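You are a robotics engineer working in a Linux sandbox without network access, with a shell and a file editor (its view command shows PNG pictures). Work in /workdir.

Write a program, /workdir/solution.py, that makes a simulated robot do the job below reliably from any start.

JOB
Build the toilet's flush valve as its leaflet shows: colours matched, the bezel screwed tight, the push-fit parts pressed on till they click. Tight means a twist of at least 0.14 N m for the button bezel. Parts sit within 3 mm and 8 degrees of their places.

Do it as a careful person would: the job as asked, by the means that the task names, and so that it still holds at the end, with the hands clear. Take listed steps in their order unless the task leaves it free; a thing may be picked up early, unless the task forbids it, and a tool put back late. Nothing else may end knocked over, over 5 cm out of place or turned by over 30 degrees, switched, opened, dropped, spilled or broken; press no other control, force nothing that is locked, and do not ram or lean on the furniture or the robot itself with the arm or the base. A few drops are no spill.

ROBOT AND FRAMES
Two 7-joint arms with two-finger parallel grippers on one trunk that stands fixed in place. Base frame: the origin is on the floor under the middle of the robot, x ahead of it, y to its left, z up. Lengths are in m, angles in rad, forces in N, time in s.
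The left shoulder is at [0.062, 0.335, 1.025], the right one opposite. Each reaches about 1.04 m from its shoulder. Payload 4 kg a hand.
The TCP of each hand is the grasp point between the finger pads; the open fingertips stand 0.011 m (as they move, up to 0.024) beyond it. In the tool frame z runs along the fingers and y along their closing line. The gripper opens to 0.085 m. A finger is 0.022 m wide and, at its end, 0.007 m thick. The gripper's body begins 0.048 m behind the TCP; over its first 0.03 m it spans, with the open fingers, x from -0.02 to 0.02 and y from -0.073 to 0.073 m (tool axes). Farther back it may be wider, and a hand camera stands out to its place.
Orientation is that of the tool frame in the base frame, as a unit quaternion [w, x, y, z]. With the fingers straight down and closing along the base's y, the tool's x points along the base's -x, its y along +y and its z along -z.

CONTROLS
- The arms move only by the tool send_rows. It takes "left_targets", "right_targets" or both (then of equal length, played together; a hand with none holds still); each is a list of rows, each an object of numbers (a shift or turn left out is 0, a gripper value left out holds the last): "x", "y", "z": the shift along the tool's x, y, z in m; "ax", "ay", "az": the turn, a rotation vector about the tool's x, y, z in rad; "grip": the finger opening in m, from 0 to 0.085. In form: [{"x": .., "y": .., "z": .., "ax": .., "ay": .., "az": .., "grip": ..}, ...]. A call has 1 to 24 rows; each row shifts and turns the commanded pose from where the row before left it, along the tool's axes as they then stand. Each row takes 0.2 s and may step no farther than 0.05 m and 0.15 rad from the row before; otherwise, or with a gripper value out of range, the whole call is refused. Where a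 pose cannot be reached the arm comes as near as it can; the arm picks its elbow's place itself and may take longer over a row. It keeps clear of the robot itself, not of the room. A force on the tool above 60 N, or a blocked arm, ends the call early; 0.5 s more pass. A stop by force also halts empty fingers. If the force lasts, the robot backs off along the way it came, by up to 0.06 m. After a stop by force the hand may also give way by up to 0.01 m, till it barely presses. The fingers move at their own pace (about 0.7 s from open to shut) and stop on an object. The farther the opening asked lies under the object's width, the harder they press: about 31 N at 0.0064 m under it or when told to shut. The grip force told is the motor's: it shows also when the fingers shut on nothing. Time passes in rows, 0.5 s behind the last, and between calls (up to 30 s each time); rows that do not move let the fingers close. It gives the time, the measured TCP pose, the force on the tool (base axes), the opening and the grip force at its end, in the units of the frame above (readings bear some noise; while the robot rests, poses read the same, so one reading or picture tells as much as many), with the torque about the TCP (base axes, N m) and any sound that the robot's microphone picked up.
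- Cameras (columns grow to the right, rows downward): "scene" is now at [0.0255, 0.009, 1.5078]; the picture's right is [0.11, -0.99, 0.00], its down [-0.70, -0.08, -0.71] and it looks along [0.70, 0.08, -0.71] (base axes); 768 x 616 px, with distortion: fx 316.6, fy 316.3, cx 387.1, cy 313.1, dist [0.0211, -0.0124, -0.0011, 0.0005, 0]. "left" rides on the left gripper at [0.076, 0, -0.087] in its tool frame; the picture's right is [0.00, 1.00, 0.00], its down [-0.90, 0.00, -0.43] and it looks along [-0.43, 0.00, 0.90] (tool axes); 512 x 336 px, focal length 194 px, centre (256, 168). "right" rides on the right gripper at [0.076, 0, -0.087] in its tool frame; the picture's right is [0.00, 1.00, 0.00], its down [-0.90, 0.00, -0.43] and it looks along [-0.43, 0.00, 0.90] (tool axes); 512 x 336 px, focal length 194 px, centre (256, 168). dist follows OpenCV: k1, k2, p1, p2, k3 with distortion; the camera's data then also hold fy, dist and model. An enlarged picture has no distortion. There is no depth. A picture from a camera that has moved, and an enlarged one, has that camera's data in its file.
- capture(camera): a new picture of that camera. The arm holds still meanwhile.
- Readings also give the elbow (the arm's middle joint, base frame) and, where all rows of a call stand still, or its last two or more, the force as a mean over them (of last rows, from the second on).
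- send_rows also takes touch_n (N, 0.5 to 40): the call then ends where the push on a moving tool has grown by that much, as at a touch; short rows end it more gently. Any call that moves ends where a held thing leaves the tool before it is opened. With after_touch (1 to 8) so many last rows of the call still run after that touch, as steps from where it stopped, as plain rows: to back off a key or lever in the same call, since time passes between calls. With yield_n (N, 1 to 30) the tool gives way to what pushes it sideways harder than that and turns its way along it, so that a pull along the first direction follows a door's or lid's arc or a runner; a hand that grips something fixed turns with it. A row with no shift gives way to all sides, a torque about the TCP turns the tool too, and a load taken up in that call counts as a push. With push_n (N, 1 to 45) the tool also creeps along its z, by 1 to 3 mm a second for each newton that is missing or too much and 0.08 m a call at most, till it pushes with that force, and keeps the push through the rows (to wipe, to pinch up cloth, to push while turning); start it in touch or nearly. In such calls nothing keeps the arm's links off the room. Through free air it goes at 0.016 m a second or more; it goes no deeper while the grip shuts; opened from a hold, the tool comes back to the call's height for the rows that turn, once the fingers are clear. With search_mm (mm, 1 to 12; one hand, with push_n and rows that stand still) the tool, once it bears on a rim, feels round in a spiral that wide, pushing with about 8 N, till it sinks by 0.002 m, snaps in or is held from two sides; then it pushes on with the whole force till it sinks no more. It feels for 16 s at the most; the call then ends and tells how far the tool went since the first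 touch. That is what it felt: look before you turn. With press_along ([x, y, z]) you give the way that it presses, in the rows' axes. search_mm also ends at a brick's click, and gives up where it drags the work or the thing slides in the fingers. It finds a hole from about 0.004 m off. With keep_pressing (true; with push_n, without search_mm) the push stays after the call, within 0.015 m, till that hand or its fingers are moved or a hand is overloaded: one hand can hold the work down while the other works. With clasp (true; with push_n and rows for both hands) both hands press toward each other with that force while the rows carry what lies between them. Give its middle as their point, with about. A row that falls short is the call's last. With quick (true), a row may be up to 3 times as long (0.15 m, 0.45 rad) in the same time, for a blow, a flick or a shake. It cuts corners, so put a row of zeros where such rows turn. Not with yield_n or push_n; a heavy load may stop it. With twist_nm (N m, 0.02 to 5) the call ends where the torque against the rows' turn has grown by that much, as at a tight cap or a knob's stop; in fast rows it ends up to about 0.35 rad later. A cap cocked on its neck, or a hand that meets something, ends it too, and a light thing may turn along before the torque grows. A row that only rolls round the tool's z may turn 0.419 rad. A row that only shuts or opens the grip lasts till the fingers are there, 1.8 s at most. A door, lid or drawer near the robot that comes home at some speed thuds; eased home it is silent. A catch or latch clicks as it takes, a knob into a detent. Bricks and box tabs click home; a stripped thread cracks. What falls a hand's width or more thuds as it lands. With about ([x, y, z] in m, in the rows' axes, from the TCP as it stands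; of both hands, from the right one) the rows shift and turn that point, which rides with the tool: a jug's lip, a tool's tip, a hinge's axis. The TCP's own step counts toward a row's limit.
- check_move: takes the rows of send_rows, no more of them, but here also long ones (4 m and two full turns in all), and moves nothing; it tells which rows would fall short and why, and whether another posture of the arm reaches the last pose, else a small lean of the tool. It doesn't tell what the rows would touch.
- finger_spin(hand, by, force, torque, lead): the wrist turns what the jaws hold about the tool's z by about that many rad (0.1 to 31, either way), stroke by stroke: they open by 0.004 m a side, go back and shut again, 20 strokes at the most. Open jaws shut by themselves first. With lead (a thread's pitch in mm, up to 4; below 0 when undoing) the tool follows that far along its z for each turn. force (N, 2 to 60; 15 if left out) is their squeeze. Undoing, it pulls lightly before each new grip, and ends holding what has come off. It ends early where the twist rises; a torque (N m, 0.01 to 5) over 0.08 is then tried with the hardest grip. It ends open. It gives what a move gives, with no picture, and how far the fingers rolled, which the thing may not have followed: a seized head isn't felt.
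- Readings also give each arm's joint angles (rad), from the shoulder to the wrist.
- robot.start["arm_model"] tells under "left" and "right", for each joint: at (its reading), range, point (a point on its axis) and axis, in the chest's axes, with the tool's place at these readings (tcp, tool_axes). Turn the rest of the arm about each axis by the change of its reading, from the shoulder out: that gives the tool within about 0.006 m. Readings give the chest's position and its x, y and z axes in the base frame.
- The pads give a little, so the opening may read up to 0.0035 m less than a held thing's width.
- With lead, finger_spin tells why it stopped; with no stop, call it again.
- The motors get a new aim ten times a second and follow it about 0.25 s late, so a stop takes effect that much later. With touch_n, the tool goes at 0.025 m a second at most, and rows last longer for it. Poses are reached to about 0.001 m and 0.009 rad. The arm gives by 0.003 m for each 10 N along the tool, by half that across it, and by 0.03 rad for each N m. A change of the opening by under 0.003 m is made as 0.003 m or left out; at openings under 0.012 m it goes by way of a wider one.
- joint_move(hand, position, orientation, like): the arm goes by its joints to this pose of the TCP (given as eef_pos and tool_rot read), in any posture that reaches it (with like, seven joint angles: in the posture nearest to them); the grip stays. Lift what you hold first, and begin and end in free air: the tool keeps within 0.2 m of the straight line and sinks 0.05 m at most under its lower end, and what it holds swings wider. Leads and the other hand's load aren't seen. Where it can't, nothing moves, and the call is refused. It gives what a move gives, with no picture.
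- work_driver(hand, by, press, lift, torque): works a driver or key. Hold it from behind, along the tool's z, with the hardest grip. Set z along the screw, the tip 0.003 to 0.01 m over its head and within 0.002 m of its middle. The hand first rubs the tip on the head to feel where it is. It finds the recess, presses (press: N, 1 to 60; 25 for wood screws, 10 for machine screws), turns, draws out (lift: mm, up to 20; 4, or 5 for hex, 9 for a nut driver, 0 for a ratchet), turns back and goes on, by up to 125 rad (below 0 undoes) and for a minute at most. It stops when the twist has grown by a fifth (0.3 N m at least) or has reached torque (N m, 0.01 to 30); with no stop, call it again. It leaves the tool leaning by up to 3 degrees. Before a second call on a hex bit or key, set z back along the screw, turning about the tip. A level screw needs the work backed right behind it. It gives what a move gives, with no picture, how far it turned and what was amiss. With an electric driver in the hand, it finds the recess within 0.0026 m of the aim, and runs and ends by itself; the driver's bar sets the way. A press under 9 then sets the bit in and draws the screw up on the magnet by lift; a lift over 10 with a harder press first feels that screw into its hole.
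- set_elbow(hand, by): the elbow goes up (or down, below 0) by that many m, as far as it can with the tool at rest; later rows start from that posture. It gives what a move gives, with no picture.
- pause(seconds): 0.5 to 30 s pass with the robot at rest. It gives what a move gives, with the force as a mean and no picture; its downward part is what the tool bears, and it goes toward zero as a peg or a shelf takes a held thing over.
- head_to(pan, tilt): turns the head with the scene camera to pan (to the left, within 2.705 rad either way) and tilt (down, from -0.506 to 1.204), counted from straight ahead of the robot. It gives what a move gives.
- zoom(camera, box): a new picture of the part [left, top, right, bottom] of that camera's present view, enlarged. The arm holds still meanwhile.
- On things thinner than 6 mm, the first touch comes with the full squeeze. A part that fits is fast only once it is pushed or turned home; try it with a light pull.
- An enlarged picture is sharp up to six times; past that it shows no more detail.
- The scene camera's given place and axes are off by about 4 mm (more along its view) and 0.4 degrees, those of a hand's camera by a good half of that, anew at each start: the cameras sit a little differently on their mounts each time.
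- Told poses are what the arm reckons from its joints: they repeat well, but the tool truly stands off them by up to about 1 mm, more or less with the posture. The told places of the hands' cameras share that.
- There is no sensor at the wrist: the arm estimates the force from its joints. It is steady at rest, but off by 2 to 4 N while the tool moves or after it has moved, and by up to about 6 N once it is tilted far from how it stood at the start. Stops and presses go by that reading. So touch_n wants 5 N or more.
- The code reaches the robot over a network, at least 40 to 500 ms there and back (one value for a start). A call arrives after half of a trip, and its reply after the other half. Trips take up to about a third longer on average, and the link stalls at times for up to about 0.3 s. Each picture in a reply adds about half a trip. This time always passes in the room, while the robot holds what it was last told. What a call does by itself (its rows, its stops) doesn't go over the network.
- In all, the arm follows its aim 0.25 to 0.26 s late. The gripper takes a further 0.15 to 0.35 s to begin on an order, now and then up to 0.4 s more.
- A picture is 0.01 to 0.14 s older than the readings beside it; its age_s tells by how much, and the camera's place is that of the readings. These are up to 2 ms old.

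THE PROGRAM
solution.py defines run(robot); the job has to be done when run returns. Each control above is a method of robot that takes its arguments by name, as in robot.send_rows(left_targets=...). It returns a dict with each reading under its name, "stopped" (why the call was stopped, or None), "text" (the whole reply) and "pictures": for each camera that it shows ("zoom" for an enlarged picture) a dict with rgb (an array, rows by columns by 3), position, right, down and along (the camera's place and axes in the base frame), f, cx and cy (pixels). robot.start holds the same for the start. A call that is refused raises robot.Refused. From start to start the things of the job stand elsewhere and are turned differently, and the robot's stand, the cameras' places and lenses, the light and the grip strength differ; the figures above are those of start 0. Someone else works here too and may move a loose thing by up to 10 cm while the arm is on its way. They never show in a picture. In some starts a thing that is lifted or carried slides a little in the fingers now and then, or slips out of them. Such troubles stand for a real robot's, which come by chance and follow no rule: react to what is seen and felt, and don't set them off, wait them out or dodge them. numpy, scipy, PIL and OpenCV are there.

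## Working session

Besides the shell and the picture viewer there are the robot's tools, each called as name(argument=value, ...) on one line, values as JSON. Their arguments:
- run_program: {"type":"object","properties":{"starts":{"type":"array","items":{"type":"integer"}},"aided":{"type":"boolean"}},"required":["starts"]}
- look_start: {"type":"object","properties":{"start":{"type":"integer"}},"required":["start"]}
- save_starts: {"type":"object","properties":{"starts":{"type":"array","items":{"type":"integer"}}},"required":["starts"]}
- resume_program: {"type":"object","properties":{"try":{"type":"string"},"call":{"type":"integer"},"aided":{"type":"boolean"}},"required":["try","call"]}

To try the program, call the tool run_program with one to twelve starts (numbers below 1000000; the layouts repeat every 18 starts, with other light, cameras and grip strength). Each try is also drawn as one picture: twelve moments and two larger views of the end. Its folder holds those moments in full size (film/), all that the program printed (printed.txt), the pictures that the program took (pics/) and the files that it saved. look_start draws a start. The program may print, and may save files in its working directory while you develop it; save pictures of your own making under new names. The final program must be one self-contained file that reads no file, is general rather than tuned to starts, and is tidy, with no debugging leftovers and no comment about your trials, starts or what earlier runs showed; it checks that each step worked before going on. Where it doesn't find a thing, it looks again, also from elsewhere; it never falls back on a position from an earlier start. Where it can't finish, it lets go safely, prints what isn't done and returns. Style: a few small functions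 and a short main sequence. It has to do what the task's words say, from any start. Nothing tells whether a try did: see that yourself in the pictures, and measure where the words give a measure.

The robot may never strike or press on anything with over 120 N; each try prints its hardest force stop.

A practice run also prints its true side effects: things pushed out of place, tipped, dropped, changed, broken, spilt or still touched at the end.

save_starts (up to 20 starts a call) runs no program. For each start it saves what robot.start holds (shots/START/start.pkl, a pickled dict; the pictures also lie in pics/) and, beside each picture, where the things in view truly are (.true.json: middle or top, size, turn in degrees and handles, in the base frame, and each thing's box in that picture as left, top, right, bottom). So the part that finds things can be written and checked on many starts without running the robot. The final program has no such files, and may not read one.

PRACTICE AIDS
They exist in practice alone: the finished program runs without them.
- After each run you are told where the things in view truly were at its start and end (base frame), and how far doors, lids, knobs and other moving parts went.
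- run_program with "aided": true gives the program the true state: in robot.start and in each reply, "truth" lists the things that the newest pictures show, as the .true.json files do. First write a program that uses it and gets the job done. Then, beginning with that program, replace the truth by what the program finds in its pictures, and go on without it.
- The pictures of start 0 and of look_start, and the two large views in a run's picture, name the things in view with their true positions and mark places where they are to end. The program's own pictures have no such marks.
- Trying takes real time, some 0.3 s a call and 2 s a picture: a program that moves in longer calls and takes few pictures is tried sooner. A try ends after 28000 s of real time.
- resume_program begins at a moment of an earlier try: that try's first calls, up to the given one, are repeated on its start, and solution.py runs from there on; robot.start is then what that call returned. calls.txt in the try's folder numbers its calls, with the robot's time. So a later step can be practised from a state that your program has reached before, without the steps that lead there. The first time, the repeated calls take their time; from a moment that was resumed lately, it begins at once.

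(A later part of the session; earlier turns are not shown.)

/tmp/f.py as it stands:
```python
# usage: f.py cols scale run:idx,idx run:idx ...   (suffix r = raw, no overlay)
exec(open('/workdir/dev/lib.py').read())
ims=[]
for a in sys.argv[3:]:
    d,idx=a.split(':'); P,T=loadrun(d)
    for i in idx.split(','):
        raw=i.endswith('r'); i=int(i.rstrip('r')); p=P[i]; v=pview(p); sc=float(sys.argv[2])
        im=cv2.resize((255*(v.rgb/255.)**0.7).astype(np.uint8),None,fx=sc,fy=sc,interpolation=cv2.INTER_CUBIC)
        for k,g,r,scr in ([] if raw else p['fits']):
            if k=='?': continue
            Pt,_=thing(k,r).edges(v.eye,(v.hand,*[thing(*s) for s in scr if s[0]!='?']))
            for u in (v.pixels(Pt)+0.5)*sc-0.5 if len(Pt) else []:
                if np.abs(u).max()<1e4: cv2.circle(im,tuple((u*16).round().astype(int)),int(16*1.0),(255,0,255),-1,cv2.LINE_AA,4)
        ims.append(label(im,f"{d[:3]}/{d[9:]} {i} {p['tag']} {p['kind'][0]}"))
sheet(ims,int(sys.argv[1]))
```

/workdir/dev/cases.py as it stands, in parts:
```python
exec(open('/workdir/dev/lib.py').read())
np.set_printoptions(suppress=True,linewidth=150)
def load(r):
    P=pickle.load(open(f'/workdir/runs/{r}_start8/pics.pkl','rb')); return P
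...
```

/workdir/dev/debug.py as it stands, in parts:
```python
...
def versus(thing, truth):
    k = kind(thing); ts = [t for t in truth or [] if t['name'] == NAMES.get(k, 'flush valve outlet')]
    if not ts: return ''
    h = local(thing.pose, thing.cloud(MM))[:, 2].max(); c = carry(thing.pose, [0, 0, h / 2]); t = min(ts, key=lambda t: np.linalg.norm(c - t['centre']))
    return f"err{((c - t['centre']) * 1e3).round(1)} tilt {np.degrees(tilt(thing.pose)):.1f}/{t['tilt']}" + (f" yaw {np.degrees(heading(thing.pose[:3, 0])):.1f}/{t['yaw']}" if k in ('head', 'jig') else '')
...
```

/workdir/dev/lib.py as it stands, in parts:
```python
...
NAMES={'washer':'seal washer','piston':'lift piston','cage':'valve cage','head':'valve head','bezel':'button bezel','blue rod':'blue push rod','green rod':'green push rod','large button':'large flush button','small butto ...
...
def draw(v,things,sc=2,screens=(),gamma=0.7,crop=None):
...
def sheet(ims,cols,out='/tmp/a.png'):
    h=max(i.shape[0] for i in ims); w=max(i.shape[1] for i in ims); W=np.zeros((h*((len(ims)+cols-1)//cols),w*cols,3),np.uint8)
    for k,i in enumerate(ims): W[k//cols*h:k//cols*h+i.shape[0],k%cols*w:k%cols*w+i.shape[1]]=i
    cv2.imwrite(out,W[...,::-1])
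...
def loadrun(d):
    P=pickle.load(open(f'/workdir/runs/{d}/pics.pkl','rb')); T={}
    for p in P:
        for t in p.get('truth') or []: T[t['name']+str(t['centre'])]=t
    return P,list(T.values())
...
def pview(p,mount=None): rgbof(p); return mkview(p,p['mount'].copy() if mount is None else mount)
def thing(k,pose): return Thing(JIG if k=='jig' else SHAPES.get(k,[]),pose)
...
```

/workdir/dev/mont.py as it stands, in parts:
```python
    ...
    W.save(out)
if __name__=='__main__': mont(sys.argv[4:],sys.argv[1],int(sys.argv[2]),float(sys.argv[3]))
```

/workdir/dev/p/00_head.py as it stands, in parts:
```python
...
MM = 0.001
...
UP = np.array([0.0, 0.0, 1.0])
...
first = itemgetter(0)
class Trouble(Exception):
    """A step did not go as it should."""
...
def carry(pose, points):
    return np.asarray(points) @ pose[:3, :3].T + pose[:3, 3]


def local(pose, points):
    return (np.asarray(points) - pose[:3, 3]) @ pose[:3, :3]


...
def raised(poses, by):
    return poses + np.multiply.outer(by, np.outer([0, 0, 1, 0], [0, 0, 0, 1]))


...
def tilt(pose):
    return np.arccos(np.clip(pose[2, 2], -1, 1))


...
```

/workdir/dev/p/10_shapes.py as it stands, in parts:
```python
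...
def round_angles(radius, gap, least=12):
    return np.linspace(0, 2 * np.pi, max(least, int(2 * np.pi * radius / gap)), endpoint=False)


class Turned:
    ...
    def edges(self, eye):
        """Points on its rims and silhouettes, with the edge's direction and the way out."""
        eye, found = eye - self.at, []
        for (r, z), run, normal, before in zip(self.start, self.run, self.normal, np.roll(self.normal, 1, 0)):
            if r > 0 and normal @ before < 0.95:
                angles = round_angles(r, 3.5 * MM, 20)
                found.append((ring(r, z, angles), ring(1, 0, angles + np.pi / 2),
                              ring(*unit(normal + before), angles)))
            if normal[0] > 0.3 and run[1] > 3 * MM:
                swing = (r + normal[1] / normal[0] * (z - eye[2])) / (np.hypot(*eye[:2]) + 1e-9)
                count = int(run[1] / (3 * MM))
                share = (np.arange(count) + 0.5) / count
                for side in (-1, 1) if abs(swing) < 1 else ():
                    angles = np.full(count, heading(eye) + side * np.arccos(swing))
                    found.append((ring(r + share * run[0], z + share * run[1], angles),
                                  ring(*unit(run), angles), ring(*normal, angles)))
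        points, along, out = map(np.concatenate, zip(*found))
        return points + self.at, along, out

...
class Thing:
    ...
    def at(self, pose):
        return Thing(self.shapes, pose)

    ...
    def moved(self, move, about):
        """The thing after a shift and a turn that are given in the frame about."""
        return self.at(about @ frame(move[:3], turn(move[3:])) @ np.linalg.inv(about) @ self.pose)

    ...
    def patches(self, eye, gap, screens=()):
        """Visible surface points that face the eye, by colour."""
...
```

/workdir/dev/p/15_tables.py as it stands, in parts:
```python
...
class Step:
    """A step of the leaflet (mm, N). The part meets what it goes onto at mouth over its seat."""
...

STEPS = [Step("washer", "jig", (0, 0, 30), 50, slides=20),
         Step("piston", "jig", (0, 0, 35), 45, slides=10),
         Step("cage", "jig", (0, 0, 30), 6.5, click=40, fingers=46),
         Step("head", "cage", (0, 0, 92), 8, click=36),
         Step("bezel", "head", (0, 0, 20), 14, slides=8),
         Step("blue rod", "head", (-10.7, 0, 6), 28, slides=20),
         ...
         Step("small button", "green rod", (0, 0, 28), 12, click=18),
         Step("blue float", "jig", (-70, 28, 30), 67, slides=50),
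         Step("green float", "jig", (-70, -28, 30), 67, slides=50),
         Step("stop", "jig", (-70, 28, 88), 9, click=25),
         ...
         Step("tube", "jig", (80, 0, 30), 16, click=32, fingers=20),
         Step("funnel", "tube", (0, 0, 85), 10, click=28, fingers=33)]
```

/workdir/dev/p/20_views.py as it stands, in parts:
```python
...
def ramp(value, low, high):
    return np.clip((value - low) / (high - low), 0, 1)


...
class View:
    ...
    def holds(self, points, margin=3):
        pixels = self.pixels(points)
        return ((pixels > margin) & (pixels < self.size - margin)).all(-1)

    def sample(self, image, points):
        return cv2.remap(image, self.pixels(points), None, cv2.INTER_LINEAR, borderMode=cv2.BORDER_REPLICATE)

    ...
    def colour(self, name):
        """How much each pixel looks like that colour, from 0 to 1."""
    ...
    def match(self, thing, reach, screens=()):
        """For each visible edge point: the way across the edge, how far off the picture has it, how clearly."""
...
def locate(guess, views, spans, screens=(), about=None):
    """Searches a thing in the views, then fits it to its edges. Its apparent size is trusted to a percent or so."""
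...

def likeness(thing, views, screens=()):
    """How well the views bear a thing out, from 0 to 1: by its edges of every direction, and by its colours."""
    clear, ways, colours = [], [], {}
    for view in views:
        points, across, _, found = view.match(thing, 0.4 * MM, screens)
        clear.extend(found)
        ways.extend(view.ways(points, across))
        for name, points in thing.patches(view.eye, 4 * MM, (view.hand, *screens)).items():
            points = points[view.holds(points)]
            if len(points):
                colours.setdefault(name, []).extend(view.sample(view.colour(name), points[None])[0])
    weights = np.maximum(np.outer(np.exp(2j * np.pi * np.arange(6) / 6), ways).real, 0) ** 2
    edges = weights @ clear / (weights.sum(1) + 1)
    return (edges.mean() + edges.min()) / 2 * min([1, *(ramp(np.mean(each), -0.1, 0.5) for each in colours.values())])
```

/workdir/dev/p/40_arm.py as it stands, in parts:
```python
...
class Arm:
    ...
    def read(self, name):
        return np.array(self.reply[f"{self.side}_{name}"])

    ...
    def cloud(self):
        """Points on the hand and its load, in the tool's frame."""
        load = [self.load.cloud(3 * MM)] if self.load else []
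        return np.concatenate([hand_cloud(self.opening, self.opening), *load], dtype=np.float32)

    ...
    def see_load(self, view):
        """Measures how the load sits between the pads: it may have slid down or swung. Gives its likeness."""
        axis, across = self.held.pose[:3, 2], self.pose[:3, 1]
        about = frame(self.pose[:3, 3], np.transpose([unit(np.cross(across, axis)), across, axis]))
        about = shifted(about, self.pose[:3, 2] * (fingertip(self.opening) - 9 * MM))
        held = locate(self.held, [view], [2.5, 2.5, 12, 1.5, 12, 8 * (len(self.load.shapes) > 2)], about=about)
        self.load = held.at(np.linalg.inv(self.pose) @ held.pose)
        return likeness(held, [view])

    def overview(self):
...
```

```bash
cd /workdir; grep -h "see_load" runs/026_start1/log.txt runs/026_start14/log.txt | cut -c1-120; OMP_NUM_THREADS=1 python /tmp/f.py 2 1.5 026_start1:42,42r 026_start8:37,59
```

```text
    pic30 see_load washer like 0.54 moved [-0.8 -0.4  0.5] err[-0.5 -1.6 -0.6] tilt 1.5/0
    pic31 see_load washer like 0.65 moved [-0.3 -0.1 -0.6] err[-1.7 -1.  -0.9] tilt 0.7/1
    pic36 see_load piston like 0.50 moved [ 0.5 -0.2 -2.7] err[-1.6 -2.1 -2.7] tilt 0.8/1
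    pic37 see_load piston like 0.58 moved [ 0.2 -0.1  0.6] err[-1.1 -2.5 -1.9] tilt 0.1/0
    pic42 see_load cage like 0.24 moved [-1.6 -1.4  3.8] err[ 0.6 -2.4  4.3] tilt 0.6/0
    pic30 see_load washer like 0.56 moved [-0.1 -0.4 -1.7] err[ 0.2 -0.8 -0.4] tilt 0.3/0
    pic31 see_load washer like 0.61 moved [-0.2 -0.4 -0.7] err[ 0.5 -0.8 -1.7] tilt 1.1/0
    pic36 see_load piston like 0.55 moved [ 0.6 -0.  -0.3] err[-0.2 -0.8 -0.4] tilt 0.7/1
    pic37 see_load piston like 0.71 moved [-0.2  0.1  0.8] err[ 0.2 -1.3  0.2] tilt 0.3/0
    pic42 see_load cage like 0.53 moved [0.2 0.2 0.5] err[-0.  -1.5  0.2] tilt 0.3/0
    pic43 see_load cage like 0.47 moved [-0.2  0.2  0.1] err[-0.5 -0.8  1. ] tilt 0.3/0
    pic50 see_load head like 0.63 moved [-0.3 -1.2 -0.1] err[ 0.4  0.1 -0. ] tilt 0.7/1 yaw 126.7/126.0
    pic51 see_load head like 0.69 moved [-0.2 -0.1  0.3] err[ 0.2 -0.2 -0.3] tilt 0.3/1 yaw 126.9/127.0
    pic58 see_load bezel like 0.62 moved [ 0.2 -0.2  0.6] err[-0.7 -1.2  0.3] tilt 0.4/0
    pic59 see_load bezel like 0.63 moved [ 0.3 -0.1 -0.1] err[ 0.1 -1.4  0.6] tilt 1.5/0
    pic66 see_load blue rod like 0.08 moved [-0.1  0.1 -1.4] err[ 0.6 -0.2 -2.4] tilt 0.8/0
```

View /tmp/a.png

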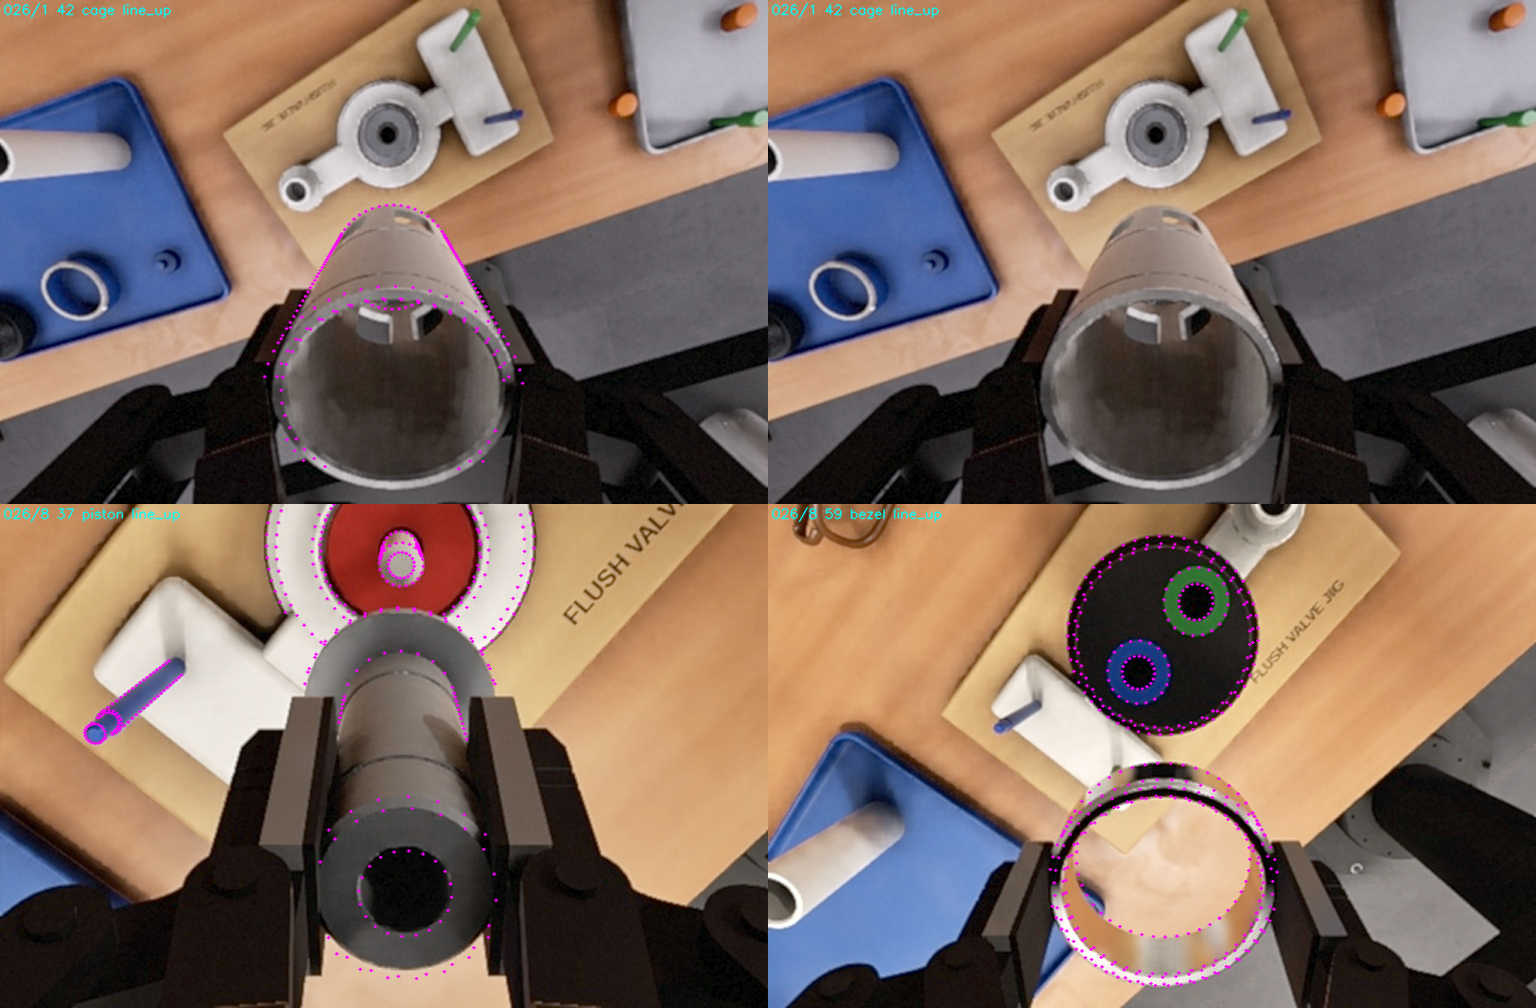

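```bash
cd /workdir; python - <<'EOF'
import re
def sub(f,a,b,n=1):
    s=open(f'/workdir/dev/p/{f}').read(); assert a in s,(f,a); open(f'/workdir/dev/p/{f}','w').write(s.replace(a,b,n))
sub('15_tables.py','Step("bezel", "head", (0, 0, 20), 14, slides=8),','Step("bezel", "head", (0, 0, 20), 14, fingers=46),')
sub('15_tables.py','50, slides=20),','50, slides=20, fingers=24),')
sub('15_tables.py','45, slides=10),','45, slides=10, fingers=10),')
sub('15_tables.py','(-70, 28, 30), 67, slides=50),','(-70, 28, 30), 67, slides=50, fingers=18),')
sub('15_tables.py','(-70, -28, 30), 67, slides=50),','(-70, -28, 30), 67, slides=50, fingers=18),')
sub('15_tables.py','''         Step("funnel", "tube", (0, 0, 85), 10, click=28, fingers=33)]
''','''         Step("funnel", "tube", (0, 0, 85), 10, click=28, fingers=33)]
PITCH, THREAD = 2 * MM, 6 * MM  # of the bezel
HEAD_LEAD = np.radians(6)       # the head goes on this far anticlockwise; the tight bezel takes it back
HEAD_LIMIT = np.radians(7)      # how far the head may end off its heading
''')
# likeness split
s=open('/workdir/dev/p/20_views.py').read()
s=s[:s.index('def likeness')]+'''def edge_likeness(thing, views, screens=()):
    """How well the views bear out a thing's edges of every direction, from 0 to 1."""
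    clear, ways = [], []
    for view in views:
        points, across, _, found = view.match(thing, 0.4 * MM, screens)
        clear.extend(found)
        ways.extend(view.ways(points, across))
    weights = np.maximum(np.outer(np.exp(2j * np.pi * np.arange(6) / 6), ways).real, 0) ** 2
    shares = weights @ clear / (weights.sum(1) + 1)
    return (shares.mean() + shares.min()) / 2


def likeness(thing, views, screens=()):
    """How well the views bear out a thing's edges and colours, from 0 to 1."""
    colours = {}
    for view in views:
        for name, points in thing.patches(view.eye, 4 * MM, (view.hand, *screens)).items():
            points = points[view.holds(points)]
            if len(points):
                colours.setdefault(name, []).extend(view.sample(view.colour(name), points[None])[0])
    shares = [ramp(np.mean(each), -0.1, 0.5) for each in colours.values()]
    return edge_likeness(thing, views, screens) * min([1, *shares])


def best_fit(guesses, view, spans, screens=(), about=None):
    """Fits a thing from each guess, the likeliest guess first. Gives the best fit's edge likeness, and that fit."""
    fits = [locate(guess, [view], spans, screens, about) for guess in guesses]
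    return max(((edge_likeness(fit, [view], screens) * (0.9 if k else 1), fit) for k, fit in enumerate(fits)), key=first)
'''
open('/workdir/dev/p/20_views.py','w').write(s)
sub('40_arm.py','''        held = locate(self.held, [view], [2.5, 2.5, 12, 1.5, 12, 8 * (len(self.load.shapes) > 2)], about=about)
        self.load = held.at(np.linalg.inv(self.pose) @ held.pose)
        return likeness(held, [view])
''','''        guesses = [self.held.at(raised(self.held.pose, -slid * MM)) for slid in (0, -3, 3, 6, 9, 12)]
        likely, held = best_fit(guesses, view, [2, 1.5, 2, 1, 10, 8 * (len(self.load.shapes) > 2)], about=about)
        if likely < 0.2:
            raise Trouble("it does not show between the fingers")
        self.load = held.at(np.linalg.inv(self.pose) @ held.pose)
''')
sub('40_arm.py','it may have slid down or swung. Gives its likeness."""','it may have slid down or swung."""')
EOF
cat > /tmp/t1.py <<'EOF'
exec(open('/workdir/dev/lib.py').read())
def versus(t,truth,k):
    ts=[x for x in truth if x['name']==NAMES.get(k,'flush valve outlet')]
    if not ts: return ''
    h=local(t.pose,t.cloud(MM))[:,2].max(); c=carry(t.pose,[0,0,h/2]); x=min(ts,key=lambda x:np.linalg.norm(c-x['centre']))
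    return f"err{((c-x['centre'])*1e3).round(1)} tilt {np.degrees(tilt(t.pose)):.1f}/{x['tilt']}"
class A(Arm):
    def __init__(s,p,load): s.p=p; s.load=load
    pose=property(lambda s:s.p['tool']); opening=property(lambda s:s.p['width'])
if __name__=='__main__':
  for d in sys.argv[1:]:
    P,T=loadrun(d); last=None
    for i,p in enumerate(P):
        if not p['fits'] or p['kind'][0]!='line_up': last=None; continue
        v=pview(p); k=p['fits'][0][0]
        if last is None: a=A(p,thing(k,np.linalg.inv(p['tool'])@p['fits'][0][1]))
        last=1; a.p=p; b=a.held.middle; t0=time.time()
        try: a.see_load(v)
        except Trouble: print('TROUBLE',end=' ')
        print(d,i,k,round(edge_likeness(a.held,[v]),2),((a.held.middle-b)*1e3).round(1),versus(a.held,p['truth'],k),round(time.time()-t0,1))
EOF
OMP_NUM_THREADS=1 python /tmp/t1.py 026_start1 026_start8 026_start14
```

```text
026_start1 30 washer 0.54 [-0.9 -0.2  0.2] err[-0.5 -1.4 -0.9] tilt 1.4/0 0.4
026_start1 31 washer 0.65 [-0.2 -0.3 -0.2] err[-1.7 -1.1 -0.8] tilt 0.7/1 0.4
026_start1 36 piston 0.46 [ 0.9 -0.  -0.3] err[-1.2 -1.9 -0.3] tilt 0.9/1 0.4
026_start1 37 piston 0.55 [ 0.2 -0.1 -0.1] err[-0.7 -2.3 -0.2] tilt 0.2/0 0.4
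026_start1 42 cage 0.52 [-3.1 -1.  -1.5] err[-0.9 -2.1 -1. ] tilt 0.4/0 0.6
026_start8 30 washer 0.51 [-0.4  1.   0.6] err[ 0.3  0.9 -0.8] tilt 0.7/1 0.4
026_start8 31 washer 0.59 [-0.  -0.  -0.1] err[ 1.   0.4 -0.6] tilt 1.3/1 0.4
026_start8 36 piston 0.64 [ 0.1  0.  -0.1] err[-0.1  0.2 -1.2] tilt 0.2/0 0.3
026_start8 37 piston 0.47 [-0.3  0.6  0.2] err[ 1.3 -0.7  3.1] tilt 1.5/2 0.3
026_start8 42 cage 0.58 [-0.4  0.   0.2] err[ 0.2  0.5 -0.3] tilt 0.3/0 0.5
026_start8 43 cage 0.58 [ 0.5  0.  -0.1] err[-0.1  0.5 -0.6] tilt 0.3/0 0.6
026_start8 50 head 0.59 [ 0.4  0.3 -0.2] err[ 0.7  0.5 -0.7] tilt 1.5/0 0.7
026_start8 51 head 0.57 [-0.1 -0.1  0.1] err[ 0.7 -0.3 -0.3] tilt 0.4/2 0.7
026_start8 58 bezel 0.46 [ 0.4 -0.5 -0.2] err[ 0.4  1.  -0.7] tilt 1.3/0 0.7
026_start8 59 bezel 0.56 [ 0.3 -0.2 -0.3] err[-0.1  0.7 -1.3] tilt 1.1/0 0.7
026_start14 30 washer 0.55 [-0.3 -0.3 -2.9] err[ 0.  -0.6 -1.6] tilt 0.3/0 0.4
026_start14 31 washer 0.59 [ 0.  -0.5 -0. ] err[ 0.5 -0.7 -2.2] tilt 0.4/0 0.4
026_start14 36 piston 0.58 [ 0.6 -0.1 -0.1] err[-0.2 -0.8 -0.2] tilt 0.6/1 0.4
026_start14 37 piston 0.7 [-0.3  0.1  0.1] err[ 0.1 -1.3 -0.2] tilt 0.3/0 0.4
026_start14 42 cage 0.61 [0.1 0.2 0.1] err[-0.1 -1.5 -0.3] tilt 0.3/0 0.4
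026_start14 43 cage 0.67 [-0.2  0.2  0.1] err[-0.6 -0.7  0.5] tilt 0.4/0 0.4
026_start14 50 head 0.62 [-0.3 -1.2 -0.1] err[ 0.4  0.1 -0. ] tilt 0.6/1 0.7
026_start14 51 head 0.67 [-0.2 -0.1  0. ] err[ 0.2 -0.1 -0.5] tilt 0.3/1 0.7
026_start14 58 bezel 0.56 [ 0.2 -0.2  0.1] err[-0.7 -1.2 -0.2] tilt 0.1/0 0.6
026_start14 59 bezel 0.59 [ 0.3 -0.1  0.1] err[ 0.1 -1.4  0.3] tilt 1.7/0 0.6
026_start14 66 blue rod 0.39 [-0.   0.2 -0. ] err[ 0.7 -0.2 -1.1] tilt 0.8/0 0.2
```

```bash
cd /workdir; cat > /tmp/t2.py <<'EOF'
src=open('/tmp/t1.py').read().split("if __name__")[0]; exec(src)
_l=locate; R=[]
def locate(g,views,spans,screens=(),about=None):
    r=_l(g,views,spans,screens,about); R.append(r); print('   ',round(edge_likeness(r,views),2),((r.middle-g.middle)*1e3).round(1),versus(r,p['truth'],k)); return r
P,T=loadrun(sys.argv[1]); p=P[int(sys.argv[2])]; v=pview(p); k=p['fits'][0][0]
a=A(p,thing(k,np.linalg.inv(p['tool'])@p['fits'][0][1])); a.see_load(v)
sheet([draw(v,[r],2,gamma=0.5,crop=(460,660)) for r in (R[0],R[2],R[3])],3)
EOF
OMP_NUM_THREADS=1 python /tmp/t2.py 026_start8 37
```

```text
    0.49 [-0.3  0.6  0.2] err[ 1.2 -0.6  2.7] tilt 1.5/2
    0.38 [ 0.2  0.  -0.2] err[ 1.8 -1.3  5.4] tilt 0.8/2
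    0.44 [ 0.3 -0.  -0.2] err[ 2.1 -1.5 -0.6] tilt 2.0/2
    0.45 [ 0.   0.2 -0.1] err[ 1.8 -1.2 -3.5] tilt 1.3/2
    0.4 [-0.4  0.6  0.1] err[ 1.4 -0.8 -6.3] tilt 0.9/2
    0.34 [-0.7  0.9  0.3] err[ 1.  -0.5 -9.1] tilt 0.7/2
```

View /tmp/a.png

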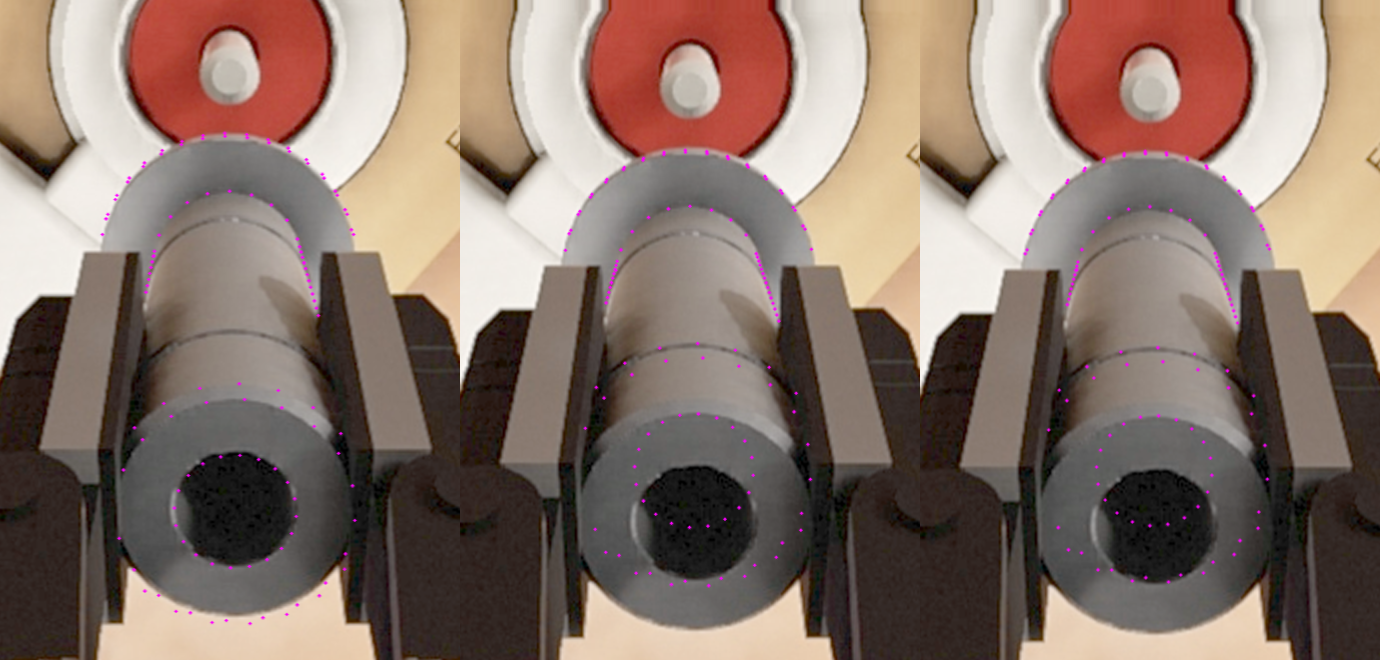

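```bash
cd /workdir; cat > dev/ed.py <<'EOF'
def sub(f,a,b,n=1):
    s=open(f'/workdir/dev/p/{f}').read(); assert a in s,(f,a); open(f'/workdir/dev/p/{f}','w').write(s.replace(a,b,n))
def cut(f,a,b,new):
    """replace from marker a up to (not including) marker b (None: end)"""
    s=open(f'/workdir/dev/p/{f}').read(); i=s.index(a); j=len(s) if b is None else s.index(b,i+1); open(f'/workdir/dev/p/{f}','w').write(s[:i]+new+s[j:])
EOF
python - <<'EOF'
exec(open('/workdir/dev/ed.py').read())
sub('10_shapes.py','angles = round_angles(r, 3.5 * MM, 20)','angles = round_angles(r, min(3.5 * MM, 0.02 * np.linalg.norm(eye - z * UP)), 20)')
sub('40_arm.py','''        guesses = [self.held.at(raised(self.held.pose, -slid * MM)) for slid in (0, -3, 3, 6, 9, 12)]
''','''        slides = itertools.product((0, -3, 3), [0], (0, -3, 3, -6, -9, -12), [0], [0], [0])
        guesses = [self.held.moved(np.array(slide) * MM, about) for slide in slides]
''')
EOF
OMP_NUM_THREADS=1 python /tmp/t2.py 026_start8 37 | sort -r | head -4; OMP_NUM_THREADS=1 python /tmp/t1.py 026_start1 026_start8 026_start14 | awk '{$1="";print}' | paste - -
```

```text
    0.65 [ 0.9 -0.8 -0.3] err[ 0.4  0.2 -0.8] tilt 1.8/2
    0.54 [ 1.5 -1.3 -0.7] err[ 0.9 -0.3  1.8] tilt 1.6/2
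    0.45 [-0.3  0.6  0.2] err[ 1.2 -0.6  2.7] tilt 1.7/2
    0.44 [ 0.2 -0.4  0. ] err[-0.3  0.7 -3.4] tilt 2.0/2
 30 washer 0.54 [-0.9 -0.3 0.3] err[-0.5 -1.5 -0.9] tilt 1.4/0 1.3	 31 washer 0.61 [-0.2 -0.3 -0.2] err[-1.6 -1.1 -0.8] tilt 1.1/1 1.4
 36 piston 0.46 [ 0.9 -0.1 -0.3] err[-1.1 -2. -0.3] tilt 1.1/1 1.3	 37 piston 0.56 [ 0.2 0. -0.1] err[-0.6 -2.4 -0.2] tilt 0.1/0 1.3
 42 cage 0.59 [-2.8 -1.1 -0.3] err[-0.6 -2.2 0.2] tilt 0.4/0 1.4	 30 washer 0.52 [-0.4 1. 0.6] err[ 0.3 0.9 -0.8] tilt 0.8/1 1.2
 31 washer 0.63 [ 0. -0.1 -0.1] err[ 1. 0.4 -0.6] tilt 1.4/1 1.3	 36 piston 0.62 [ 0.1 0. -0. ] err[-0.1 0.2 -1.2] tilt 0.2/0 1.0
 37 piston 0.68 [-1.1 1.3 -3.4] err[ 0.5 0.1 -0.4] tilt 1.8/2 1.0	 42 cage 0.59 [-0.4 -0. 0.3] err[ 0.1 0.4 -0.2] tilt 0.3/0 1.3
 43 cage 0.59 [ 0.5 0.1 -0.1] err[-0.1 0.5 -0.6] tilt 0.4/0 1.3	 50 head 0.56 [ 0.4 0.4 -0.2] err[ 0.7 0.6 -0.7] tilt 1.8/0 1.5
 51 head 0.54 [-0.1 -0.1 0.1] err[ 0.7 -0.3 -0.3] tilt 0.1/2 1.6	 58 bezel 0.52 [ 1. -0.9 0.9] err[0.9 0.6 0.4] tilt 0.0/0 1.3
 59 bezel 0.58 [ 0.1 -0.1 -0.2] err[ 0.3 0.4 -0.2] tilt 1.1/0 1.3	 30 washer 0.57 [-0.3 -0.3 -2.9] err[-0. -0.7 -1.6] tilt 0.3/0 1.2
 31 washer 0.59 [ 0. -0.5 -0. ] err[ 0.5 -0.7 -2.2] tilt 0.5/0 1.1	 36 piston 0.58 [ 0.6 -0.1 -0.1] err[-0.2 -0.8 -0.2] tilt 0.6/1 1.0
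 37 piston 0.73 [-0.3 0.1 0.1] err[ 0.1 -1.3 -0.2] tilt 0.3/0 1.1	 42 cage 0.58 [0.1 0.2 0.1] err[-0.1 -1.5 -0.3] tilt 0.3/0 1.1
 43 cage 0.68 [-0.2 0.2 0.1] err[-0.6 -0.7 0.5] tilt 0.4/0 1.2	 50 head 0.61 [-0.3 -1.2 -0.1] err[ 0.5 0.1 -0. ] tilt 0.7/1 1.4
 51 head 0.65 [-0.2 -0.1 0. ] err[ 0.2 -0.2 -0.5] tilt 0.3/1 1.4	 58 bezel 0.57 [ 0.2 -0.2 0.1] err[-0.7 -1.2 -0.2] tilt 0.2/0 1.2
 59 bezel 0.59 [ 0.3 -0.1 0.1] err[ 0.1 -1.4 0.3] tilt 1.7/0 1.2	 66 blue rod 0.39 [-0. 0.2 -0. ] err[ 0.7 -0.2 -1.1] tilt 0.8/0 0.6
```

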